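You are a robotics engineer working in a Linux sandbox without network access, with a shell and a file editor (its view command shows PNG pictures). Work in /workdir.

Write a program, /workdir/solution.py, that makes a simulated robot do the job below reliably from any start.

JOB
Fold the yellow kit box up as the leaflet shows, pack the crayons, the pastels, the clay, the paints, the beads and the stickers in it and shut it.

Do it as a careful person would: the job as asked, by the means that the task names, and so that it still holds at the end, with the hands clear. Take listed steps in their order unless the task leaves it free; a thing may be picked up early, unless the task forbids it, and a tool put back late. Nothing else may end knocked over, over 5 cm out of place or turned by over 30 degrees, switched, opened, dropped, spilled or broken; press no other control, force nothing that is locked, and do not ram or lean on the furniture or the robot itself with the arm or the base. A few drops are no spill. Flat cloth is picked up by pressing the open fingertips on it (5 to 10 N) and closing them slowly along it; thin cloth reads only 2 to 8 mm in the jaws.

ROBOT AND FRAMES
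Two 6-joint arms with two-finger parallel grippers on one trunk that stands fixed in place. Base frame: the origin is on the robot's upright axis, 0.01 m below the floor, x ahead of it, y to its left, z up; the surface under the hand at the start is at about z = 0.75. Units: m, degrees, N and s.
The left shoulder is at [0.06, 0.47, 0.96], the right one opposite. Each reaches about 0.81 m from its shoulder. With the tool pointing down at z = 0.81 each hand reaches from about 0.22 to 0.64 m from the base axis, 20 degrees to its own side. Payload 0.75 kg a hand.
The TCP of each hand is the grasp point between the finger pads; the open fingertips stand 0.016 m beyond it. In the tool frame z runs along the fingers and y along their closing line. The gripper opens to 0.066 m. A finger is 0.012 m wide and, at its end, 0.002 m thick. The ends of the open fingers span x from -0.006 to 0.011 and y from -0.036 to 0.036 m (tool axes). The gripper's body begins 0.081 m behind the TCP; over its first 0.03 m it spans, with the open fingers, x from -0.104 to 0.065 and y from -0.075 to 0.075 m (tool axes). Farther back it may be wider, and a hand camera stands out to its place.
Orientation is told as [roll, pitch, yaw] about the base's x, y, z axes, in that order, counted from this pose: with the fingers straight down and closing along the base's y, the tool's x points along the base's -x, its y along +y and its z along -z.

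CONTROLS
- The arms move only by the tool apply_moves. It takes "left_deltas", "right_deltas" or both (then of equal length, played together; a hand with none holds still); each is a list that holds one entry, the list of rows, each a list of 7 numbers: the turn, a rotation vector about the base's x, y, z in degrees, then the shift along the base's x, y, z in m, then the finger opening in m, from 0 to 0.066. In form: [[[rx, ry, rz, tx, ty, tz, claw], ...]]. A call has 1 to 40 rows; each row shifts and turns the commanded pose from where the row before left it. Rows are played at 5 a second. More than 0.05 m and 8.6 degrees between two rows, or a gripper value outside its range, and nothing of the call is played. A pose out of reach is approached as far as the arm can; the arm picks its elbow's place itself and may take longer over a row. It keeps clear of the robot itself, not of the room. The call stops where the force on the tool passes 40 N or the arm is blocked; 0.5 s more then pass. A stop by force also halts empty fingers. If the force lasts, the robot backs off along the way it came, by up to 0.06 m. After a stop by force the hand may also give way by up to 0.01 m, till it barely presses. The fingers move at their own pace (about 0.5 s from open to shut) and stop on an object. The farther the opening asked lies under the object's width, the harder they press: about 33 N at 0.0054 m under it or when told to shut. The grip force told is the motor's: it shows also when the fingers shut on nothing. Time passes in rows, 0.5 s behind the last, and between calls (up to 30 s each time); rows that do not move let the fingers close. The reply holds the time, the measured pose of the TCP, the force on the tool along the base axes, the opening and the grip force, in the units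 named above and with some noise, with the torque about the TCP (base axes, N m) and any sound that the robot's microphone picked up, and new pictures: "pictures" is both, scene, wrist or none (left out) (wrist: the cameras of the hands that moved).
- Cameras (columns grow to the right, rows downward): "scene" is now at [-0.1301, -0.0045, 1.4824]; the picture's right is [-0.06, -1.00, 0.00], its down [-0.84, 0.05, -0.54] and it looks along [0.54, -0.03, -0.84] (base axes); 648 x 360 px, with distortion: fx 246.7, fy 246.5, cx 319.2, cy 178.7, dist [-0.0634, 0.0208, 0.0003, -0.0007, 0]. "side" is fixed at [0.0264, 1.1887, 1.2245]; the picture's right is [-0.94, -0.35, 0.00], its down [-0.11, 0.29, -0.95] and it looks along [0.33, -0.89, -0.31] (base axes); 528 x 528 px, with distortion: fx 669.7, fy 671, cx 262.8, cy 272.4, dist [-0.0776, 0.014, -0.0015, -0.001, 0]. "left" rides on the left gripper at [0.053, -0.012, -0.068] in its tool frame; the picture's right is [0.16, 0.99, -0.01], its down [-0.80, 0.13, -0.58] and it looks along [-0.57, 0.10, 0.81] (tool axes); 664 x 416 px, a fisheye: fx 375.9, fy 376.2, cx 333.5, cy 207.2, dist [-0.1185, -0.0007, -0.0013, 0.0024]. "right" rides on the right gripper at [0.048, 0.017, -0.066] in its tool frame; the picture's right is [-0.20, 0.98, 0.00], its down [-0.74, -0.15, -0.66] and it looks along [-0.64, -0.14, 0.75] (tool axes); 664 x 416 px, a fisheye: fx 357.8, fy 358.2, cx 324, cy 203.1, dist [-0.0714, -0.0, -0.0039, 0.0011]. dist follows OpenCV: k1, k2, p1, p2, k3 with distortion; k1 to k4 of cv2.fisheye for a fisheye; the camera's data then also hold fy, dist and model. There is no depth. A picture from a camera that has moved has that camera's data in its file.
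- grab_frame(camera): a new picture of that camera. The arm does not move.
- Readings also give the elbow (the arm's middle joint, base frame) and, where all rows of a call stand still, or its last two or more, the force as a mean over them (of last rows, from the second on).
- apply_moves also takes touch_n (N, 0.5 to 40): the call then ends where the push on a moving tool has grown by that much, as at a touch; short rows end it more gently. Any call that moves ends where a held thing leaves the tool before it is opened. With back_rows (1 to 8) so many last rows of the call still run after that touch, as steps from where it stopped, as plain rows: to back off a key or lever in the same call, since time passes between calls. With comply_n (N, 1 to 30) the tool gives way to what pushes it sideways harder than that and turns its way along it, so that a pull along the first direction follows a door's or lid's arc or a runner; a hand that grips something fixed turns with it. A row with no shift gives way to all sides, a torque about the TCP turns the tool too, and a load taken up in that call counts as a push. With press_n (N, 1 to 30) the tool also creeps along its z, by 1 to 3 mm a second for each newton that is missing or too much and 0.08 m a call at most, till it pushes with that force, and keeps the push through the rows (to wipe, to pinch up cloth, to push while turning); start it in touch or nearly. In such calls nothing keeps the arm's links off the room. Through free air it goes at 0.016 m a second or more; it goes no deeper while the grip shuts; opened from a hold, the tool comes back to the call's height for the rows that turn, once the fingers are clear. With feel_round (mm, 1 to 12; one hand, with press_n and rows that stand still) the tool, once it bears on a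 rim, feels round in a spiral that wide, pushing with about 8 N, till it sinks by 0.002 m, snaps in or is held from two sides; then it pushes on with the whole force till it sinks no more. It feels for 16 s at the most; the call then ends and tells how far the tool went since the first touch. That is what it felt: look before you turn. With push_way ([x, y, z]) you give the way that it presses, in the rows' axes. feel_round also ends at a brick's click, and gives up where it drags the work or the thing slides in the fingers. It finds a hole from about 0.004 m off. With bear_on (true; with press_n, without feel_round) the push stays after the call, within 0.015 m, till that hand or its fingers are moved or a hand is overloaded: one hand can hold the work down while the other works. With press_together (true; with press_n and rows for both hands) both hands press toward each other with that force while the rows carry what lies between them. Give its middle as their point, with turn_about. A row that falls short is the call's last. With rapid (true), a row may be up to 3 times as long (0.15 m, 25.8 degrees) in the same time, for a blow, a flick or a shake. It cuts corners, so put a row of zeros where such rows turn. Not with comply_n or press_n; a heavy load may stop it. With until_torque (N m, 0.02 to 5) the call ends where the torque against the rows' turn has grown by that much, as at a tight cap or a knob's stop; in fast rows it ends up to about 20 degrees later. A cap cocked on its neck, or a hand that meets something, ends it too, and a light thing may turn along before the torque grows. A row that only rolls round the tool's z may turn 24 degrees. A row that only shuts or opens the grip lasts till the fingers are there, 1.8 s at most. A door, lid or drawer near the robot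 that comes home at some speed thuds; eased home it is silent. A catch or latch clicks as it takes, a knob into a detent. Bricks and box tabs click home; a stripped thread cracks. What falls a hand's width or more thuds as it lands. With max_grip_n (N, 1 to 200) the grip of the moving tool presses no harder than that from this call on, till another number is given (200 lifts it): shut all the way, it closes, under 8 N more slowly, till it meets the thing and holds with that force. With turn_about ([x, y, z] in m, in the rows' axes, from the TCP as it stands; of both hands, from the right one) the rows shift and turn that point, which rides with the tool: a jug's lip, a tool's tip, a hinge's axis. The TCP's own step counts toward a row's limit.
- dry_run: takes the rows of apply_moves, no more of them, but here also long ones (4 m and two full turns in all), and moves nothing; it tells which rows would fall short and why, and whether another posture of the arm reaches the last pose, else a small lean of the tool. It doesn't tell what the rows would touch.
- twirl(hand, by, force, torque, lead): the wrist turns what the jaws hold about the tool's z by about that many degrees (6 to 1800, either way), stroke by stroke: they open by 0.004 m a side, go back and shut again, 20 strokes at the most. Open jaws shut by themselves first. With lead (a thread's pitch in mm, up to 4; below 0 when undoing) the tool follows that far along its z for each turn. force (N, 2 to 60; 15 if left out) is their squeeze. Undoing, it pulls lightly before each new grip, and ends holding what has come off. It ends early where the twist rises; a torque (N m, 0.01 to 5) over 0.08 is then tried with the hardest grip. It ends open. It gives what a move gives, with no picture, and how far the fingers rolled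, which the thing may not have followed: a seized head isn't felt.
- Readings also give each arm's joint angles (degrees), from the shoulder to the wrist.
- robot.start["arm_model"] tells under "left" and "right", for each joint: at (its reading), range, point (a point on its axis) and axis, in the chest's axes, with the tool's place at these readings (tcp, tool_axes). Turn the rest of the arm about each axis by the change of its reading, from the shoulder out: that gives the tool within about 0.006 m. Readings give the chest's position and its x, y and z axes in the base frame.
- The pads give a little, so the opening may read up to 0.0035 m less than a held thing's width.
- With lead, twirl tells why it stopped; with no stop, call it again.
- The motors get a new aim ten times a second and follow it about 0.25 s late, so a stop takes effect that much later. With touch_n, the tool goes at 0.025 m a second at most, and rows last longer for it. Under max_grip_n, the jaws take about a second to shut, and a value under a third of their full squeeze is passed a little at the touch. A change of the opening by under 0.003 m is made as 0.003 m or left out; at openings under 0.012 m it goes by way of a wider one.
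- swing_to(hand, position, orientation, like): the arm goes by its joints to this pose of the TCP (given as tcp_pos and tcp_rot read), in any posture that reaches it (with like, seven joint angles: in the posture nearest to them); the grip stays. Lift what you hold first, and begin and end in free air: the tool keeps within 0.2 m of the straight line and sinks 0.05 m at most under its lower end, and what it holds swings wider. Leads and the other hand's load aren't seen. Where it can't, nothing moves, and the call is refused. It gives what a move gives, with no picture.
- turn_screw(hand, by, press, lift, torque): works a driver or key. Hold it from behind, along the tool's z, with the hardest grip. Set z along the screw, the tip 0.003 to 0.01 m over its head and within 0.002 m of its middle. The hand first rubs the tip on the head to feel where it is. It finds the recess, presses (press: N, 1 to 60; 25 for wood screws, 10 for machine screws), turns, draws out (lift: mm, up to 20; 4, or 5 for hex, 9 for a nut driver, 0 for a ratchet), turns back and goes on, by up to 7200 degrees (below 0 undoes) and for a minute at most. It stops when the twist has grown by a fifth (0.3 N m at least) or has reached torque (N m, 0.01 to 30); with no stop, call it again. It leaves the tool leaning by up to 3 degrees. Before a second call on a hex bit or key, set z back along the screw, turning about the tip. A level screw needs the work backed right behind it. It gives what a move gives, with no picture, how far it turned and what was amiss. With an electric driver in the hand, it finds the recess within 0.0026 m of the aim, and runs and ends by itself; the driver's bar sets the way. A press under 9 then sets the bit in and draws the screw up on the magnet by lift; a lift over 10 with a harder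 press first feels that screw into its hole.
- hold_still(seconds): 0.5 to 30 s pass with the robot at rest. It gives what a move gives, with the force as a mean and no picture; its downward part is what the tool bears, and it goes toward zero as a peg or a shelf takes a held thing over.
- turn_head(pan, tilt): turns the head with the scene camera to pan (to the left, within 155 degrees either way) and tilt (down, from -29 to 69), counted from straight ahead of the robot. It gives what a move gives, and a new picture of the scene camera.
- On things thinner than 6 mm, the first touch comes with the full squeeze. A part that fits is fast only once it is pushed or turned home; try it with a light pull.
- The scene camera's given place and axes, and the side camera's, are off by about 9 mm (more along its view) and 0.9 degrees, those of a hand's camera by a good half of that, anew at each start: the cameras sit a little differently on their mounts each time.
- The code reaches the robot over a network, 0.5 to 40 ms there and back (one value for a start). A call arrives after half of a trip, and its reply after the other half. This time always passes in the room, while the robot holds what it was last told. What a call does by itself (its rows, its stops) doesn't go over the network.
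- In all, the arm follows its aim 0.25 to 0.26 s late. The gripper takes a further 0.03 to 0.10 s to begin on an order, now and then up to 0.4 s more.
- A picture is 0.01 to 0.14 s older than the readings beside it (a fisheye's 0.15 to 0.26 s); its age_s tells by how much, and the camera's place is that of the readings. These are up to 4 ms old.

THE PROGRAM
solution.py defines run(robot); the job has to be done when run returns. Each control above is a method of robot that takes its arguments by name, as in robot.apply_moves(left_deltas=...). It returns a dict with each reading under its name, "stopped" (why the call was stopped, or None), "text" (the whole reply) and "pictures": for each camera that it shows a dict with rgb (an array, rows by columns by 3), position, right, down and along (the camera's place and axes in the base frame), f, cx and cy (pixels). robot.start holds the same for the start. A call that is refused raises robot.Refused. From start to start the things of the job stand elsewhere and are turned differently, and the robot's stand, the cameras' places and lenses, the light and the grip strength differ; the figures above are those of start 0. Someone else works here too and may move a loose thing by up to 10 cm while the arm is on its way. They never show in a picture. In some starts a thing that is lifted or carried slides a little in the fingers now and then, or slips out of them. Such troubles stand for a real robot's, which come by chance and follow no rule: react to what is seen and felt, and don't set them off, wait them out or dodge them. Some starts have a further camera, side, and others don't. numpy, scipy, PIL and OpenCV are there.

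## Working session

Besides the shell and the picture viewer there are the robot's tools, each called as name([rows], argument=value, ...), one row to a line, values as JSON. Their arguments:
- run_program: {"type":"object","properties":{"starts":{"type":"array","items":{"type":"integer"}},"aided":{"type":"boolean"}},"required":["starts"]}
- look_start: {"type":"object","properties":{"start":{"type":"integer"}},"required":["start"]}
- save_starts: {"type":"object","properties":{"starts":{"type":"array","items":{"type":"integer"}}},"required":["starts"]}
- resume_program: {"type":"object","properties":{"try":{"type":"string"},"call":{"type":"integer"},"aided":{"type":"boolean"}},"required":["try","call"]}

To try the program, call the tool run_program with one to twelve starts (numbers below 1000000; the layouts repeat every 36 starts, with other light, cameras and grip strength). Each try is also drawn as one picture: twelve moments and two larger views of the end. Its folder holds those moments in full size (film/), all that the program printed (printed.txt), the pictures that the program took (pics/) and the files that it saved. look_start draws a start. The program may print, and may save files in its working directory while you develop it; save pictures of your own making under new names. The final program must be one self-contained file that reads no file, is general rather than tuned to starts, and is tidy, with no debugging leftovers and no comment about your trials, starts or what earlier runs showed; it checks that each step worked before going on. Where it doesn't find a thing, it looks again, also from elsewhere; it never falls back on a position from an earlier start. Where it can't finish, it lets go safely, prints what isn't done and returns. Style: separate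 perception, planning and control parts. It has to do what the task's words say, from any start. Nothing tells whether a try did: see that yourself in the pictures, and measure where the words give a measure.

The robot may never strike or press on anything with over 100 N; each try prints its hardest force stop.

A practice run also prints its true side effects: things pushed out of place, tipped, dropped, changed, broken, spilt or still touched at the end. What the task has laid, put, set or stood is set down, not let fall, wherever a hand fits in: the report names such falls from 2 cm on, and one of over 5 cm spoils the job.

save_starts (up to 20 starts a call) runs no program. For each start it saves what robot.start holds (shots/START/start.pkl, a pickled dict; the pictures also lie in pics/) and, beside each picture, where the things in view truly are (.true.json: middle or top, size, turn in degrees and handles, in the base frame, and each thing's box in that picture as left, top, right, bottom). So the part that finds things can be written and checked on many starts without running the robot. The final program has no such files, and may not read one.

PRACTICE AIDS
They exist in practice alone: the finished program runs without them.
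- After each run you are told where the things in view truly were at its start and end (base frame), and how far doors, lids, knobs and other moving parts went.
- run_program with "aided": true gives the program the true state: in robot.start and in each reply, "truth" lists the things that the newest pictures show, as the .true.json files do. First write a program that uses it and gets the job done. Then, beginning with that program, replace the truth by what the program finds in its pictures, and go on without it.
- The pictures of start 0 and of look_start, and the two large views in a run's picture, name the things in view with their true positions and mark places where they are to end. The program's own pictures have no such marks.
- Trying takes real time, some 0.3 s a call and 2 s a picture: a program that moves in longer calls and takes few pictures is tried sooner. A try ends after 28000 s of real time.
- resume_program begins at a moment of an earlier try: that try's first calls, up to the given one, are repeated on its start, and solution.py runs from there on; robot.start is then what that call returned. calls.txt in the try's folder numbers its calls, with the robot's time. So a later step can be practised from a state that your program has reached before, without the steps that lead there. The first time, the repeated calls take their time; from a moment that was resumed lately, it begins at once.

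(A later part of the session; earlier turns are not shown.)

```bash
cd /workdir && sed -n 1,135p src/45_estimate.py; cat src/devwrap.py src/e7.py src/e13.py src/e15.py; cat mock.py build.py
```

```text
# ======================================================================================
# Perception: where the arms, the cameras and the box truly are
# ======================================================================================
TABLE_GUESS = 0.745
CELL = 0.004
PLAN = np.mgrid[0:1:CELL, -0.8:0.8:CELL].transpose(1, 2, 0)


class World:
    """Joint estimate, with covariance, of the arms' errors, the cameras' errors and the box's state."""

    SPREADS = {
        **{f"{hand} joints": DEG * np.array([1, 1, 1, 2.5, 2.5, 2.5]) for hand in HANDS},
        **{f"{hand} base": np.repeat([0.4 * DEG, 3 * MM], 3) for hand in HANDS},
        **{f"{hand} camera": np.repeat([0.2 * DEG, 0.2 * MM], 3) for hand in HANDS},
        "scene camera": np.array([0.7 * DEG] * 3 + [6 * MM, 6 * MM, 14 * MM]),
        "box": np.array([0.02 * DEG, 0.02 * DEG, 3 * DEG, 20 * MM, 20 * MM, 12 * MM]),
        "hinges": np.full(len(HINGES), 0.01 * DEG),
    }
    VIEW_SPREAD = np.repeat([0.12 * DEG, 0.5 * MM], 3)

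    def __init__(self, kinematics):
        self.kinematics, self.mounts, self.things, self.slots = kinematics, {}, {}, {}
        self.table_outline = np.array([[0, -1, 0], [1, -1, 0], [1, 1, 0], [0, 1, 0]])
        size = 0
        for name, spread in self.SPREADS.items():
            self.slots[name] = np.arange(size, size + len(spread))
            size += len(spread)
        self.state = np.zeros(size)
        self.covariance = np.diag(np.concatenate(list(self.SPREADS.values())) ** 2)

    def part(self, name):
        return self.state[self.slots[name]]

    @property
    def box(self):
        roll, pitch, yaw, *position = self.part("box")
        return pose(position, rotation(Z * yaw) @ rotation([roll, pitch, 0]))

    @property
    def angles(self):
        return dict(zip(HINGES, self.part("hinges")))

    @property
    def table(self):
        return self.part("box")[5]

    def expect(self, angles):
        for name, angle in angles.items():
            self.state[self.slots["hinges"][HINGES.index(name)]] = angle

    def solids(self, angles):
        """The box's panels, with some of its angles changed, and the other things on the table."""
        box, frames = self.box, panel_frames({**self.angles, **angles})
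        return {**{name: Solid(box @ frames[name] @ flat.pose, flat.size) for name, flat in FLAT_SOLIDS.items()},
                **self.things, "base plate": BASE_PLATE}

    def base(self, hand):
        shoulder = pose(self.kinematics[hand].shoulder)
        return shoulder @ small_pose(self.part(hand + " base")) @ inverse(shoulder)

    def tip(self, hand, q):
        """True pose of the fingertips at the given joint readings."""
        return self.base(hand) @ self.kinematics[hand].forward(q + self.part(hand + " joints")) @ TIP

    def joints_for(self, hand, tip, near=None):
        """The joint readings at which the fingertips truly have this pose."""
        return self.kinematics[hand].solve(inverse(self.base(hand)) @ tip @ inverse(TIP), near) - self.part(hand + " joints")

    def eye(self, view):
        if view.camera not in HANDS:
            return view.given_pose @ small_pose(self.part("scene camera"))
        return (self.tip(view.camera, view.joints[view.camera]) @ small_pose(self.part(view.camera + " camera"))
                @ inverse(TIP) @ self.mounts[view.camera])

    def panel_poses(self):
        return self.box @ np.array(list(panel_frames(self.angles).values()))

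    def edge_points(self):
        frames = self.panel_poses()[EDGE_OWNERS]
        return np.einsum("nij,nj->ni", frames[:, :3, :3], EDGE_POINTS) + frames[:, :3, 3]

    def move_box(self, motion):
        box = motion @ self.box
        self.state[self.slots["box"][2:5]] = np.arctan2(box[1, 0], box[0, 0]), box[0, 3], box[1, 3]

    def twists(self, measure, slots):
        """How the poses that `measure` returns move with each state variable, as 4x4 rates."""
        back = np.linalg.inv(measure())
        rates = []
        for slot in slots:
            self.state[slot] += 1e-6
            rates.append((measure() @ back - np.eye(4)) / 1e-6)
            self.state[slot] -= 1e-6
        return np.array(rates)

    def camera_slots(self, view):
        kinds = ("joints", "base", "camera") if view.camera in HANDS else ("camera",)
        return np.concatenate([self.slots[f"{view.camera} {kind}"] for kind in kinds])

    def refine(self, views, match, reaches, guesses=None):
        """Fits the state to the box's edges in the views; returns the number of edge points that agree."""
        size = len(self.state)
        start, slack = self.state.copy(), np.zeros((len(views), 6))
        prior = np.diag(np.r_[np.zeros(size), np.tile(self.VIEW_SPREAD, len(views)) ** -2.0])
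        prior[:size, :size] = np.linalg.inv(self.covariance)
        box_slots = np.r_[self.slots["box"], self.slots["hinges"]]
        for round_number, reach in enumerate(reaches):
            information = prior.copy()
            pull = prior @ np.r_[start - self.state, -slack.ravel()]
            poses, box_rates, agreeing = self.panel_poses(), self.twists(self.panel_poses, box_slots), []
            for number, view in enumerate(views):
                eye = self.eye(view) @ small_pose(slack[number])
                guessed = guesses is not None and round_number < len(reaches) // 2
                points, owners, seen, normals = match(view, self.box @ guesses[number] if guessed else eye, poses, reach)
                pixels = view.project(eye, points)
                errors = np.sum((seen - pixels) * normals, 1)
                gradient = np.stack([np.sum((view.project(eye, points + 1e-5 * axis) - pixels) * normals, 1)
                                     for axis in (X, Y, Z)], 1) / 1e-5
                full = np.c_[points, np.ones(len(points))]
                slopes = np.zeros((len(points), len(pull)))
                slopes[:, box_slots] = np.einsum("ni,knij,nj->nk", gradient, box_rates[:, owners, :3], full)
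                slots = self.camera_slots(view)
                eye_rates = self.twists(lambda: self.eye(view), slots)
                slopes[:, slots] = -np.einsum("ni,kij,nj->nk", gradient, eye_rates[:, :3], full)
                slopes[:, size + 6 * number:size + 6 * number + 6] = -np.c_[
                    cross(points - eye[:3, 3], gradient) @ eye[:3, :3], gradient @ eye[:3, :3]]
                scale = 50 if guessed else reach / 3
                weighted = slopes.T / (1 + (errors / scale) ** 2)
                information += weighted @ slopes
                pull += weighted @ errors
                agreeing.append(int(np.sum(np.abs(errors) < 1.2)))
            step = np.linalg.solve(information, pull)
            self.state += step[:size]
            slack += step[size:].reshape(-1, 6)
import pickle, time, base64, traceback
np.set_printoptions(precision=1, suppress=True, linewidth=200)
class Recorder:
    """dev only: logs every call and checkpoints"""
    def __init__(s, robot, n0=0):
        s.r = robot; s.start = robot.start; s.Refused = robot.Refused; s.n = n0; s.log = []; s.marks = {}; s.ctx = None; s.truth = robot.start.get('truth'); s.lines = []
        s.rec('start', {}, robot.start)
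    def rec(s, name, kw, res):
        e = {k: v for k, v in res.items() if k not in ('pictures', 'text')}
        e['pictures'] = {c: {k: v for k, v in p.items() if k != 'rgb'} for c, p in res.get('pictures', {}).items()}
        e['extra'] = [l for l in res['text'].split('\n') if not l.startswith(('left', 'right', 'chest', 'head', 'time', 'taken'))]
        e.update(n=s.n, call=name, kw=kw)
        if e['extra']: s.say('!', ' '.join(e['extra']).replace('the force on the tool passed its limit', 'FORCE').split('the hardest at')[-1][:70])
        if s.ctx:
            a = s.ctx; e['state'] = a.world.state.copy(); e['mounts'] = dict(a.world.mounts)
            e['servo'] = {h: dict(q=v.q, w=v.width, target=tuple(v.target), lean=v.lean.copy(), bias=v.bias.copy(), command=v.command) for h, v in a.servos.items()}
        if res.get('truth'): s.truth = res['truth']
        if 'time_s' in res: s.last = res
        s.log.append(e)
    def say(s, *a): s.lines.append(f'[{s.n}] ' + ' '.join(map(str, a)))
    def __getattr__(s, name):
        def f(**kw):
            res = getattr(s.r, name)(**kw); s.n += 1; s.rec(name, kw, res); return res
        return f
    def mark(s, name, extra=None):
        a = s.ctx
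        s.marks[name] = pickle.loads(pickle.dumps(dict(n=s.n, extra=extra, world=(a.world.state, a.world.covariance, a.world.mounts), things={k: tuple(v) for k, v in a.world.things.items()}, offset=s.__dict__.get('offset'), outline=a.world.table_outline,
            servo={h: dict(q=v.q, width=v.width, target=tuple(v.target), lean=v.lean, bias=v.bias, command=v.command) for h, v in a.servos.items()})))
        s.say('== mark', name, 't', s.last['time_s'] if 'last' in s.__dict__ else '')
    def save(s):
        pickle.dump(dict(log=s.log, marks=s.marks), open('log.pkl', 'wb')); open('say.txt', 'w').write('\n'.join(s.lines) + '\n')
def restore(robot, M):
    rec = Recorder(robot, M.get('n', 0)); w = World({h: Kinematics(h) for h in HANDS})
    if 'world' in M: w.state, w.covariance, w.mounts = M['world']
    w.things = {k: Solid(*v) for k, v in M.get('things', {}).items()}; rec.offset = M.get('offset'); w.table_outline = M.get('outline', w.table_outline)
    if 'servo' in M:
        a = Arms.__new__(Arms); a.robot, a.world, a.servos, a.offsets, a.clicks = rec, w, {}, dict.fromkeys(HANDS, 0 * Z), 0
        for h, d in M['servo'].items():
            v = Servo.__new__(Servo); v.__dict__.update(d, kinematics=w.kinematics[h], target=Row(*d['target'])); a.servos[h] = v
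    else: a = Arms(rec, w)
    rec.ctx = a
    global R; R = rec
    return a
def tell(tag, *hands):
    a = R.ctx; B = inverse(a.world.box)
    for h in hands:
        R.say(tag, h[0], 'at', transform(B, a.tip(h)[:3, 3]) / MM, 'miss', B[:3, :3] @ a.miss(h) / MM, 'push', B[:3, :3] @ a.servos[h].push(), 'F', np.round(B[:3, :3] @ R.last[h + '_wrist_force']).astype(int), 'w %.0f' % (a.servos[h].width / MM))
def short(n): return ''.join(x[0] for x in n.replace('yellow kit box ', '').split())
def snap(tag, *cams):
    for c in cams: R.grab_frame(camera=c)
    if R.truth:
        b = [t for t in R.truth if t['name'] == 'yellow kit box']
        R.say(tag, 'TRUE', *['tilt %s' % t['tilt'] for t in b if t['tilt']], ' '.join(sorted('%s=%.1f' % (short(t['name']), t['now']) for t in R.truth if abs(t.get('now', 0)) > .5 and not (short(t['name']) in ('fw', 'iw', 'wt', 'lfe', 'rfe', 'ls', 'rs') and R.ctx.world.angles['lid flap'] > 1))))
def run(robot):
    a = restore(robot, pickle.loads(base64.b64decode(SAVED)))
    try: experiment(a, a.world)
    except Exception as e: R.say('Traceback', *['%s:%d' % (f.name, f.lineno) for f in traceback.extract_tb(e.__traceback__)[-6:]], repr(e)[:150])
    finally: R.save()
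def tool(w, p, pointing, closing, off=0):
    z = unit(pointing); y = unit(np.array(closing) - z * (z @ closing))
    return w.box @ pose(np.array(p) * MM - y * off, np.stack([np.cross(y, z), y, z], 1))
def lean(d, a): return -Z * np.cos(a * DEG) - unit(d) * np.sin(a * DEG)
def now(n): return ([x['now'] for x in R.truth if x['name'].endswith(n)] + [np.nan])[0]
def spy(job, pics=()):
    play, begin = job.play, job.begin
    def wrapped(phase, W, *more, **kw):
        r = play(phase, W, *more, **kw)
        if phase in pics and phase in W.stroke: tell(phase, W.hand); snap(phase, W.hand)
        return r
    def begun(*plans):
        R.say('plan', plans[0].make.func.__name__[:9], *['%s %.2f %s' % (p.hand[0], p.cost, [v for k, v in p.make.keywords.items() if k not in ('motion', 'bend', 'press')]) for p in plans]); return begin(*plans)
    def surveyed(expected=None, survey=job.watcher.survey):
        n = len(R.log); survey(expected); check(n, expected)
    job.play, job.begin, job.watcher.survey = wrapped, begun, surveyed
    return job
SYNC = True
def check(n, expected):
    w = R.ctx.world; T = list({t['name']: t for e in R.log[n:] if e['pictures'] for t in e.get('truth', ())}.values())
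    if 'MOCK' in globals() or not T: return R.say('seen', *['%s=%.0f' % (short(k), w.angles[k] / DEG) for k in expected or ()])
    A = {t['name'][15:]: t['now'] * DEG for t in T if 'now' in t}
    B = R.offset @ true_pose(T, {**w.angles, **A}); D = inverse(B) @ w.box
    R.say('seen err %.1f %.1f %.1f' % (D[0, 3] / MM, D[1, 3] / MM, D[1, 0] / DEG), *['%s=%.0f/%.0f' % (short(k), w.angles[k] / DEG, A.get(k, np.nan) / DEG) for k in HINGES if k in (expected or ()) or abs(A.get(k, w.angles[k]) - w.angles[k]) > 6 * DEG])
    R.log[-1]['true'] = (B, A, expected)
    if SYNC: w.expect(A); w.state[w.slots['box'][2:5]] = np.arctan2(B[1, 0], B[0, 0]), B[0, 3], B[1, 3]
def true_pose(T, angles):
    F = panel_frames(angles); A = []; B = []
    for t in T:
        n = t['name'].replace('yellow kit box ', '')
        if n == 'yellow kit box': A.append((0, 0)); B.append(t['centre'][:2])
        if n in HINGES: A.append(transform(F[n], PANELS[n].pivot)[:2]); B.append(t['pivot'][:2])
    A = np.array(A); B = np.array(B); a = A - A.mean(0); b = B - B.mean(0)
    M = pose(axes=rotation(Z * np.arctan2((a[:, 0] * b[:, 1] - a[:, 1] * b[:, 0]).sum(), (a * b).sum()))); M[:2, 3] = B.mean(0) - M[:2, :2] @ A.mean(0)
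    return M
def calibrated(a):
    Watcher(a).calibrate(); w = a.world; R.offset = w.box @ inverse(pose(w.table * Z) @ true_pose(R.start['truth'], {})); R.mark('cal')
    T = {t['name']: t for t in R.start['truth']}
    R.say('table %.4f' % w.table, 'leaflet' in w.things, *[(transform(inverse(R.offset), w.things[n].pose[:3, 3]) - T[n]['centre'])[:2] / MM if n in w.things and n in T else n for n in PACKS])
def experiment(a, w):
    j = spy(Job(a))
    tags = ['cal', 's', 'e', 'f1', 'f2', 'b', 'w']
    done = pickle.loads(base64.b64decode(SAVED)).get('name'); k = tags.index(done) + 1 if done else 0
    for tag, group in list(zip(tags, [None] + FOLDING))[k:]:
        if group: j.work_off(group); R.mark(tag)
        else: calibrated(a)
def experiment(a, w):
    j = spy(Job(a), ())
    name = pickle.loads(base64.b64decode(SAVED)).get('name')
    if name == 'b1':
        for tag, n, b in (('w3', 'lid flap', 88), ('w1', 'left lid wing', 158), ('w2', 'right lid wing', 158)):
            j.fold_lid_part(n, b * DEG); sync(tag, 'right'); R.mark(tag)
    if name in ('b1', 'w2'):
        G = [pairings(w, [s]) for s in (lift_step(), lid_step(), tuck_step())]
        full = lambda m: sum(best_team(w, g, m).cost for g in G)
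        d = better_placement(w, lambda m: sum(reach_cost(g, m) for g in G), full, full(UNMOVED) - .5)
        if d: j.drag(d)
        global EASY; EASY = 50
        j.fold(lift_step()); sync('l1', 'left', 'right'); w.expect({'back wall': 15.5 * DEG}); R.mark('l1')
    EASY = 50
    W, H = j.make_room(lid_step()); T, B = j.make_room(tuck_step()); j.begin(W, H); j.hold_down(W, H)
    j.play("fold", W, rest=2); snap('', 'right'); j.play('straddle', W, rest=3); snap('', 'right'); j.play('leave', H); j.play('lower', W); tell('low', 'right')
    a.swing({'left': (w.joints_for('left', T.stroke['approach'][0].tip), T.stroke['approach'][0].width)}); snap('', 'left'); R.mark('l2')
    j.play('approach', T); j.play('meet', T); j.play('leave', W)
    a.swing({'right': (w.joints_for('right', B.stroke['approach'][0].tip), OPEN)}); j.play('approach', B); j.play('meet', B); snap('', 'right')
    for p, q in zip(T.stroke['hold'], B.stroke['hold']): a.move({'left': [p], 'right': [q]}); tell('t', 'left', 'right'); snap('', 'left')
    j.play('unload', T, B); snap('', 'left'); j.play('press', T); tell('p', 'left'); snap('', 'left')
    R.mark('l3'); a.wait(6); j.play('leave', T); j.play('leave', B); snap('', 'left'); a.wait(20); sync('end', 'left', 'scene')
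def experiment(a, w):
    j = spy(Job(a), ('fold', 'close', 'squeeze', 'rock', 'right', 'drag', 'home', 'leave'))
    s, W, H = j.make_room(LOCK_FRONT); j.lock_front(W, H); j.watcher.survey(s.outcome); R.mark('f2')
# python3 mock.py [start] : dry-runs solution.py on an ideal robot (no contacts), prints say.txt tail
import os; os.environ['OMP_NUM_THREADS']='1'
import sys,pickle,json,numpy as np
from dev import shot,truth
G={'MOCK':1}; exec(compile(open('solution.py').read(),'solution.py','exec'),G); globals().update({k:v for k,v in G.items() if not k.startswith('__')})
i=int(sys.argv[1]) if len(sys.argv)>1 else 0
class Mock:
    class Refused(Exception): pass
    def __init__(s,i):
        s.start=shot(i); s.start['truth']=list(truth(i).values()); s.k={h:Kinematics(h) for h in HANDS}; s.t=0; s.pics=0; s.calls=0
        s.q={h:s.k[h].read_joints(s.start) for h in HANDS}; s.cmd={h:Servo(s.k[h],s.start).command for h in HANDS}; s.w={h:OPEN for h in HANDS}
        M=pickle.loads(G['base64'].b64decode(G['SAVED'])) if 'SAVED' in G else {}
        for h,d in M.get('servo',{}).items(): s.q[h]=d['q']; s.cmd[h]=d['command']; s.w[h]=d['width']
    def reply(s):
        r=dict(s.start,pictures={},stopped=None,text='time',time_s=s.t); s.calls+=1
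        for h in HANDS:
            T=s.k[h].forward(s.q[h]); m=s.k[h].mirror
            r[h+'_tcp_pos']=T[:3,3]; r[h+'_tcp_rot']=Rotation.from_matrix(T[:3,:3]@TOOL_DOWN).as_euler('xyz',degrees=True)
            r[h+'_joint angles']=np.insert(s.q[h]*[m,1,1,m,1,m]/DEG,2,0); r[h+'_width']=s.w[h]; r[h+'_mean force']=np.zeros(3)
        return r
    def apply_moves(s,**kw):
        for h in HANDS:
            if h+'_deltas' not in kw: continue
            rows=np.array(kw[h+'_deltas'][0]); assert len(rows)<=40
            for d in rows:
                assert 0<=d[6]<=.066
                s.cmd[h]=pose(s.cmd[h][:3,3]+d[3:6],rotation(d[:3]*DEG)@s.cmd[h][:3,:3]); s.w[h]=d[6]
                qc=s.k[h].solve(s.cmd[h],s.q[h]); q=qc
                for _ in range(4): q=qc+SAG_PER_LOAD*s.k[h].gravity_load(q)
                s.q[h]=q
        s.t+=len(rows)*.2+.5
        return s.reply()
    def hold_still(s,seconds): s.t+=seconds; return s.reply()
    def turn_head(s,**kw): return dict(s.reply(),pictures={'scene':s.start['pictures']['scene']})
    def grab_frame(s,camera): s.pics+=1; return dict(stopped=None,text='taken',truth=s.start['truth'],pictures={camera:s.start['pictures'][camera]})
G['World'].refine=lambda s,views,*a,**k:[999]*len(views); G['align_to_blank']=lambda v,e:e
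G['locate_box']=lambda *a,**k:[999]
G['Arms'].land=lambda s,goals:goals and s.move({h:[g] for h,g in goals.items()},rest=6)
m=Mock(i); os.makedirs('/tmp/mock',exist_ok=True); os.chdir('/tmp/mock'); G['run'](m)
t=open('say.txt').read(); print('ERROR '+t[-400:] if 'Traceback' in t or 'Error' in t or 'Failure' in t else 'ok','time %.0f calls %d pics %d'%(m.t,m.calls,m.pics))
import sys,glob,pickle,base64
# build.py exp.py [calN | run mark]
src=''.join(open(f).read() for f in sorted(glob.glob('src/[0-9]*.py')))
if len(sys.argv)>1:
    M={}
    if len(sys.argv)==3: M=dict(world=pickle.load(open(sys.argv[2]+'.pkl','rb')))
    if len(sys.argv)==4:
        f=glob.glob(f'runs/{sys.argv[2]}*/log.pkl')[0]; M=dict(pickle.load(open(f,'rb'))['marks'][sys.argv[3]],name=sys.argv[3]); print('resume',f.split('/')[1],'call',M['n'])
    i=sys.argv[2][3:] if len(sys.argv)==3 else f.split('/')[1].split('start')[1] if len(sys.argv)==4 else ''
    if M.get('offset') is None and glob.glob(f'off{i}.pkl'): M['offset']=pickle.load(open(f'off{i}.pkl','rb'))
    src+='\n\nSAVED=%r\n'%base64.b64encode(pickle.dumps(M)).decode()+open('src/devwrap.py').read()+open('src/'+sys.argv[1]).read()
compile(src,'s','exec'); open('solution.py','w').write(src.rstrip()+'\n')
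```

```bash
cd /workdir; for s in 3 4 11 21; do echo "## $s"; grep -v "agreeing\|== mark" runs/056_start$s/say.txt | cut -c1-130; done
```

```text
## 3
[30] table 0.7448 True [-0.4 -4.3] [ 2.8 -2. ] [-0.7 -2.5] [ 5.4 -1.9] [-3.7 -1.2] [3.7 0.5]
[30] plan flap_fold r 0.12 ['right side', -0.01, 10, -1, 20] l 0.36 [-0.04, -0.06, 28, -25, 180]
[36] wedge 0.6 in 0.1
[37] rise 0.6 in 0.2
[38] rise 1.4 in 0.1
[39] rise 3.2 in 0.0
[55] seen err -0.9 -2.3 -0.2 rs=-397/86 rfe=46/-12 rbe=55/-12
[55] plan flap_fold l 0.53 ['left side', -0.07, -30, 1, 20] r 0.42 [0.0, -0.02, 28, 50, 180]
[61] wedge 0.9 in -0.4
[62] rise 3.3 in -0.6
[78] seen err -0.8 -0.3 -1.0 ls=-270/86 lfe=32/-13 lbe=38/-13
[78] plan ear_foldi l 0.27 ['left front ear', 20, -25, 1] r 0.11 [0.0, 0.17, 15, 0, 0]
[93] seen err -1.6 1.8 -0.8 ls=86/79 lfe=-285/79
[93] plan ear_foldi l 0.16 ['right front ear', 10, 0, -1] r 0.11 [0.0, 0.17, 15, 0, 0]
[109] seen err 0.8 -0.9 -0.0 rfe=-285/78
[109] plan front_rai l 0.07 [0, 0, 1, 20] r 0.34 [0.0, 0.06, 28, 50, 180]
[115] wedge 0.5 in 0.8
[116] rise 3.3 in 0.9
[117] rise 11.4 in 1.3
[133] seen err -1.9 0.3 -0.4 fw=5/0 wt=4/18 iw=4/-1
[133] plan front_rai l 0.07 [0, 0, 1, 20] r 0.34 [0.0, 0.06, 28, 50, 180]
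[141] wedge 2.3 in 7.1
[142] rise 12.0 in 10.0
[147]    ! ['stops so far: 1, the hardest at 40 N', 'stopped in row 8 (left hand): the force on the tool passed its limit at 40 N 
[147] , worker)
    ~~~~~~~~~^^^^^^^^^^^^^^^
  File "solution.py", line 1943, in wrapped
    r = play(phase, W, *more, **kw)
  File "solution.py", line 1787, in play
    self.arms.move(paths, **options)
    ~~~~~~~~~~~~~~^^^^^^^^^^^^^^^^^^
  File "solution.py", line 1629, in move
    self.play({hand: part[1:] for hand, part in rows.items()}, rest, **options)
    ~~~~~~~~~^^^^^^^^^^^^^^^^^^^^^^^^^^^^^^^^^^^^^^^^^^^^^^^^^^^^^^^^^^^^^^^^^^
  File "solution.py", line 1604, in play
    self.note(self.robot.apply_moves(**lists, **options))
    ~~~~~~~~~^^^^^^^^^^^^^^^^^^^^^^^^^^^^^^^^^^^^^^^^^^^^
  File "solution.py", line 1586, in note
    raise (Slip if "left the tool" in reply["stopped"] else Failure)(reply["stopped"])
<run_path>.Failure: stopped in row 8 (left hand): the force on the tool passed its limit at 40 N (the readings are from after the 

## 4
[30] table 0.7326 True [2.3 1.8] [ 2.1 -2.9] [ 0.9 -0.2] [-3.1 -1.7] [3.1 1.2] [-1.2 -1.1]
[30] plan flap_fold l 0.29 ['left side', -0.04, -20, -1, 20] r 0.17 [0.0, 0.02, 15, 25, 180]
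[39] wedge 0.3 in 0.6
[40] rise 3.6 in 0.7
[56] seen err -0.8 -0.8 1.6 ls=-396/85 lfe=46/-10 lbe=55/-10
[56] plan dragging l 0.15 ['left side', -0.05, 0, 1]
[68] seen err -2.5 -1.2 0.8
[68] plan flap_fold r 0.79 ['right side', 0.07, 20, -1, 20] l 0.44 [0.0, 0.02, 28, -25, 180]
[74] wedge -0.0 in 0.7
[75] rise -0.1 in 0.7
[76] rise 2.8 in 0.6
[81]    ! ['stops so far: 1, the hardest at 40 N', 'stopped in row 8 (right hand): the force on the tool passed its limit at 40 N 
[81]  worker)
    ~~~~~~~~~^^^^^^^^^^^^^^^
  File "solution.py", line 1943, in wrapped
    r = play(phase, W, *more, **kw)
  File "solution.py", line 1787, in play
    self.arms.move(paths, **options)
    ~~~~~~~~~~~~~~^^^^^^^^^^^^^^^^^^
  File "solution.py", line 1629, in move
    self.play({hand: part[1:] for hand, part in rows.items()}, rest, **options)
    ~~~~~~~~~^^^^^^^^^^^^^^^^^^^^^^^^^^^^^^^^^^^^^^^^^^^^^^^^^^^^^^^^^^^^^^^^^^
  File "solution.py", line 1604, in play
    self.note(self.robot.apply_moves(**lists, **options))
    ~~~~~~~~~^^^^^^^^^^^^^^^^^^^^^^^^^^^^^^^^^^^^^^^^^^^^
  File "solution.py", line 1586, in note
    raise (Slip if "left the tool" in reply["stopped"] else Failure)(reply["stopped"])
<run_path>.Failure: stopped in row 8 (right hand): the force on the tool passed its limit at 40 N (the readings are from after the

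## 11
[30] table 0.7378 True [1.3 2.1] [ 2.3 -5.4] [1.7 2. ] [0.4 0.2] [ 3.2 -1.8] [ 2.2 -4.2]
[30] plan flap_fold l 0.07 ['right side', 0.01, 0, 1, 20] r 0.51 [-0.04, 0.06, 28, 25, 180]
[40] wedge 0.6 in -0.4
[41] rise 1.2 in -0.2
[42] rise 1.5 in -0.2
[43] rise 5.1 in 0.2
[59] seen err -0.8 0.1 -0.6 rs=-270/88 rfe=32/-20 rbe=38/nan
[59] plan flap_fold r 0.69 ['left side', 0.04, 30, 1, 20] l 0.20 [0.0, -0.02, 15, -50, 180]
[66] wedge 0.8 in -3.1
[67] rise 1.3 in -3.2
[68] rise 3.0 in -3.1
[78] wedge 0.5 in -0.4
[79] rise 3.3 in -0.3
[89] wedge 0.6 in 39.0
[93] wedge 0.1 in 38.4
[106] seen err -1.4 0.9 2.8 ls=-393/84 lfe=45/-7 lbe=54/-7
[106] plan ear_foldi l 0.07 ['right front ear', 0, -75, 1] r 0.12 [-0.04, 0.17, 15, 0, 0]
[122] seen err 0.0 0.9 1.6 rfe=-285/78
[122] plan dragging l 0.11 ['right side', -0.05, 0, -1]
[135] seen err -0.5 1.4 0.1
[135] plan ear_foldi l 0.12 ['left front ear', 10, -50, 1] r 0.12 [-0.04, 0.17, 15, 0, 0]
[150] seen err -1.8 -0.8 -0.6 lfe=-276/78
[150] plan front_rai l 0.03 [0, 0, 1, 20] r 0.36 [0.0, 0.06, 28, 25, 180]
[157] wedge 1.3 in -3.0
[158] rise 7.1 in -2.9
[168] wedge -0.1 in -1.1
[169] rise 9.5 in -0.6
[179] wedge 0.5 in -0.8
[180] rise 7.6 in -0.4
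[187]    ! ['stops so far: 1, the hardest at 41 N', 'stopped in row 36 (left hand): the force on the tool passed its limit at 41 N
[187] worker)
    ~~~~~~~~~^^^^^^^^^^^^^^^^
  File "solution.py", line 1943, in wrapped
    r = play(phase, W, *more, **kw)
  File "solution.py", line 1787, in play
    self.arms.move(paths, **options)
    ~~~~~~~~~~~~~~^^^^^^^^^^^^^^^^^^
  File "solution.py", line 1629, in move
    self.play({hand: part[1:] for hand, part in rows.items()}, rest, **options)
    ~~~~~~~~~^^^^^^^^^^^^^^^^^^^^^^^^^^^^^^^^^^^^^^^^^^^^^^^^^^^^^^^^^^^^^^^^^^
  File "solution.py", line 1604, in play
    self.note(self.robot.apply_moves(**lists, **options))
    ~~~~~~~~~^^^^^^^^^^^^^^^^^^^^^^^^^^^^^^^^^^^^^^^^^^^^
  File "solution.py", line 1586, in note
    raise (Slip if "left the tool" in reply["stopped"] else Failure)(reply["stopped"])
<run_path>.Failure: stopped in row 36 (left hand): the force on the tool passed its limit at 41 N (the readings are from after the

## 21
[30] table 0.7429 True [-2.3  0.1] [-0.2  0.4] [-1.1 -0.9] [ 4.1 -2.6] [ 4.3 -2.8] [ 4.8 -1.4]
[30] plan flap_fold r 0.20 ['left side', 0.07, 20, -1, 20] l 0.34 [0.04, 0.02, 28, -50, 180]
[38] wedge 0.6 in -0.8
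[39] rise 3.1 in -0.7
[55] seen err -8.2 -8.4 -1.8 ls=-47/86 lfe=8/-13 lbe=4/-12
[55] plan flap_fold l 0.21 ['right side', -0.04, -20, 1, 20] r 0.37 [0.0, 0.02, 28, 25, 180]
[62] wedge 0.0 in 0.4
[63] rise 0.6 in 0.4
[64] rise 0.6 in 0.4
[65] rise 2.1 in 0.4
[66] rise 4.4 in 0.5
[82] seen err -3.5 2.6 2.1 rs=-278/87 rfe=32/-17 rbe=38/nan
[82] plan ear_foldi l 0.09 ['right front ear', 0, -75, 1] r 0.13 [-0.04, 0.17, 15, 0, 0]
[98] seen err -3.1 3.0 2.3 rfe=-286/76
[98] plan dragging l 0.06 ['right side', 0.05, 0, -1]
[110] seen err 0.5 1.4 0.8
[110] plan ear_foldi l 0.30 ['left front ear', 20, -50, 1] r 0.12 [-0.04, 0.17, 15, 0, 0]
[125] seen err -2.1 -0.9 0.6 lfe=-275/79
[125] plan front_rai l 0.06 [0.025, 0, 1, 20] r 0.50 [0.0, 0.06, 28, 25, 180]
[131] wedge 1.0 in 0.2
[132] rise 9.7 in 0.7
[142] wedge 0.7 in -0.8
[143] rise 8.0 in -0.6
[153] wedge 0.1 in -0.5
[154] rise 8.4 in -0.1
[164] wedge 0.6 in -0.3
[165] rise 10.2 in -0.1
[181] seen err 5.6 -5.8 0.5 fw=-22/51 wt=-17/35 iw=-17/12 rfe=76/84
[181] plan front_loc l 0.03 [0, 1, 10] r 0.23 [0.0, 0.06, 15, -25, 180]
[189]    ! ['stopped in row 10 (left hand): the held thing left the tool; the commanded pose is now the measured one']
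[220] seen err 6.7 -6.0 0.3 fw=-16/52 wt=-60/56 iw=-122/55 rs=79/87 rfe=74/85 ls=80/86 lfe=74/84
[220] plan front_loc l 0.03 [0, 1, 0] r 0.24 [0.0, 0.06, 15, -25, 180]
[229]    ! ['stops so far: 1, the hardest at 48 N', 'stopped in row 6 (left hand): the force on the tool passed its limit at 48 N 
[229] ^^^^^^^^^^^^^^^^^^^^^^^^^^^^^^^^^^^^^^
  File "solution.py", line 1943, in wrapped
    r = play(phase, W, *more, **kw)
  File "solution.py", line 1787, in play
    self.arms.move(paths, **options)
    ~~~~~~~~~~~~~~^^^^^^^^^^^^^^^^^^
  File "solution.py", line 1629, in move
    self.play({hand: part[1:] for hand, part in rows.items()}, rest, **options)
    ~~~~~~~~~^^^^^^^^^^^^^^^^^^^^^^^^^^^^^^^^^^^^^^^^^^^^^^^^^^^^^^^^^^^^^^^^^^
  File "solution.py", line 1604, in play
    self.note(self.robot.apply_moves(**lists, **options))
    ~~~~~~~~~^^^^^^^^^^^^^^^^^^^^^^^^^^^^^^^^^^^^^^^^^^^^
  File "solution.py", line 1586, in note
    raise (Slip if "left the tool" in reply["stopped"] else Failure)(reply["stopped"])
<run_path>.Failure: stopped in row 6 (left hand): the force on the tool passed its limit at 48 N (the readings are from after the 
```

```bash
cd /workdir && cat calls.py; python3 calls.py 056_start4 71 81 right | cut -c1-220; python3 calls.py 056_start3 113 124 left | cut -c1-220;  python3 calls.py 056_start3 140 147 left | cut -c1-220; sed -n 60,80p src/20_arm.py
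```

```text
# calls.py run first last [hand]: tips in the box frame per call
from lib import *
np.set_printoptions(precision=1)
L=pickle.load(open(sorted(glob.glob(f'runs/{sys.argv[1]}*/log.pkl'))[0],'rb'))['log']; w=World(KIN)
for e in L:
    if int(sys.argv[2])<=e['n']<=int(sys.argv[3]) and 'time_s' in e and 'state' in e:
        w.state=e['state']; B=inverse(w.box)
        for h in sys.argv[4:] or HANDS:
            T=B@w.tip(h,KIN[h].read_joints(e)); G=B@w.tip(h,e['servo'][h]['target'][0]); wd=e[h+'_width']
            print(e['n'],h[0],'t',e['time_s'],'f+',(T[:3,3]+T[:3,1]*wd/2)/MM,'f-',(T[:3,3]-T[:3,1]*wd/2)/MM,'miss',(T[:3,3]-G[:3,3])/MM,'w %.1f g %.0f'%(wd/MM,e[h+'_gripper_force']),*e['extra'])
71 r t 175.1 f+ [91.5 71.9 16.1] f- [156.3  72.1   3.5] miss [ 2.8  2.  -1.6] w 66.0 g 0
72 r t 176.1 f+ [91.3 72.1 15.9] f- [156.1  72.2   3.4] miss [ 2.6  2.1 -0.2] w 66.0 g 0
73 r t 177.0 f+ [91.4 72.2 15.9] f- [156.2  72.    3.4] miss [ 2.7  2.1 -0.1] w 66.0 g 0
74 r t 180.4 f+ [81.1 72.2 16.7] f- [145.8  72.8   3.4] miss [-0.7  2.5  0.4] w 66.1 g 1
75 r t 181.3 f+ [81.  73.3 16. ] f- [145.8  72.7   3.3] miss [-0.7  3.  -3.5] w 66.0 g 0
76 r t 182.3 f+ [81.1 73.2 18.8] f- [145.9  72.7   6.2] miss [-0.6  3.  -4.3] w 66.0 g 0
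77 r t 183.8 f+ [86.8 70.8 18.3] f- [151.4  70.9   5.2] miss [-1.4  0.8  1.1] w 66.0 g 0
78 r t 187.2 f+ [80.4 72.3 16.7] f- [145.2  72.7   3.4] miss [-0.7  2.5  0.3] w 66.1 g 0
79 r t 189.5 f+ [76.8 73.2 33.2] f- [141.7  73.   21.2] miss [ 4.7  3.1 -8.4] w 66.0 g 1
80 r t 192.1 f+ [92.  71.2 16.2] f- [156.8  71.2   4.1] miss [ 1.9  1.2 -1.5] w 66.0 g 0
81 r t 194.2 f+ [91.  71.8 14.3] f- [156.   71.1   3.1] miss [10.   1.4 -1. ] w 66.0 g 0 stops so far: 1, the hardest at 40 N stopped in row 8 (right hand): the force on the tool passed its limit at 40 N (the readings ar
113 l t 267.6 f+ [   0.7 -204.4   -0.2] f- [   0.4 -139.7   12.9] miss [ 0.5 -2.4 -0.1] w 66.0 g 0
114 l t 268.5 f+ [   0.6 -204.4   -0.3] f- [   0.3 -139.7   12.8] miss [ 0.4 -2.3 -0.2] w 66.0 g 0
115 l t 271.9 f+ [  -0.6 -194.2    0.2] f- [  -0.5 -129.7   14.2] miss [-0.6  0.8  0.9] w 66.0 g 0
116 l t 273.0 f+ [  -0.9 -194.1    2.9] f- [  -1.  -129.5   16.7] miss [-1.   0.9 -6.5] w 66.0 g 0
117 l t 274.1 f+ [  -0.7 -193.6   11. ] f- [  -0.8 -129.1   24.9] miss [-0.8  1.3 -5.1] w 66.0 g 0
118 l t 276.1 f+ [   1.  -199.1   -0. ] f- [   1.3 -134.5   13.8] miss [ 1.1  1.6 -0.4] w 66.0 g 0
119 l t 279.4 f+ [  -0.2 -192.8    0.9] f- [  -0.1 -128.3   14.8] miss [-0.1  0.8  1.5] w 66.0 g 0
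120 l t 281.9 f+ [   0.  -185.6   33.2] f- [  -0.2 -121.    46.6] miss [-0.1 -1.8 -5.4] w 66.0 g 0
121 l t 284.9 f+ [   0.8 -202.1   -0.3] f- [   0.6 -137.8   13.3] miss [ 0.7  0.5 -1.8] w 65.7 g 0
122 l t 288.2 f+ [  -0.3 -193.6   -0. ] f- [  -0.1 -129.    13.7] miss [-0.2  0.1  0.5] w 66.0 g 0
123 l t 290.9 f+ [  -0.1 -186.8   33.3] f- [  -0.3 -122.    46.3] miss [-0.2 -2.9 -5.5] w 66.0 g 0
124 l t 298.6 f+ [ -0.5 -64.7  29.5] f- [-0.7 -2.2 50.7] miss [-0.6 -3.9 -7.5] w 66.0 g 0
140 l t 330.4 f+ [   1.3 -205.1   -0.3] f- [   1.  -140.4   12.9] miss [ 1.2 -3.  -0.1] w 66.0 g 0
141 l t 333.7 f+ [   2.6 -187.8    2.1] f- [   3.2 -123.5   17.1] miss [2.9 7.1 3.2] w 66.0 g 0
142 l t 334.8 f+ [   2.9 -184.8   11.8] f- [   3.7 -120.6   27.2] miss [ 3.3 10.   3.2] w 66.0 g 0
143 l t 336.6 f+ [   0.4 -195.3    0.9] f- [   0.6 -130.8   14.9] miss [0.5 1.6 0.6] w 66.0 g 0
144 l t 339.9 f+ [   2.3 -183.5    1.8] f- [   2.7 -119.2   16.4] miss [2.5 6.4 2.8] w 66.0 g 0
145 l t 342.4 f+ [   2.9 -174.7   36.5] f- [   3.2 -110.3   51.2] miss [ 3.1  5.3 -1.4] w 66.0 g 0
146 l t 345.4 f+ [  -0.2 -197.4    1.6] f- [  -0.4 -132.8   15.3] miss [-0.3  1.6  0.1] w 66.0 g 0
147 l t 347.4 f+ [   0.7 -191.6    0.2] f- [  -0.2 -127.2   13.3] miss [ 0.3 -1.7  0.4] w 65.7 g 0 stops so far: 1, the hardest at 40 N stopped in row 8 (left hand): the force on the tool passed its limit at 40 N (the re

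    def read_tcp(self, reply):
        axes = Rotation.from_euler("xyz", reply[self.hand + "_tcp_rot"], degrees=True).as_matrix()
        return pose(reply[self.hand + "_tcp_pos"], axes @ TOOL_DOWN)

    def read_joints(self, reply):
        """The joint readings, sharpened by the finer reading of the TCP."""
        signs = [self.mirror, 1, 1, self.mirror, 1, self.mirror]
        coarse = DEG * np.array(reply[self.hand + "_joint angles"])[[0, 1, 3, 4, 5, 6]] * signs
        return self.solve(self.read_tcp(reply), coarse)

    def gravity_load(self, q):
        """The arm's own weight on each joint, as a lever in metres."""
        tcp, points, axes = self.chain(q)
        hand = 0.0784 * tcp[:3, 2] - 0.0026 * tcp[:3, 0]
        forearm = hand + points[3] - points[2]
        upper = points[2] - points[1]
        whole = forearm + 0.783 * upper - 0.111 * cross(axes[1], upper)
        levers = np.array([whole, whole, forearm, hand, hand, hand])
        return axes[:, 1] * levers[:, 0] - axes[:, 0] * levers[:, 1]
```

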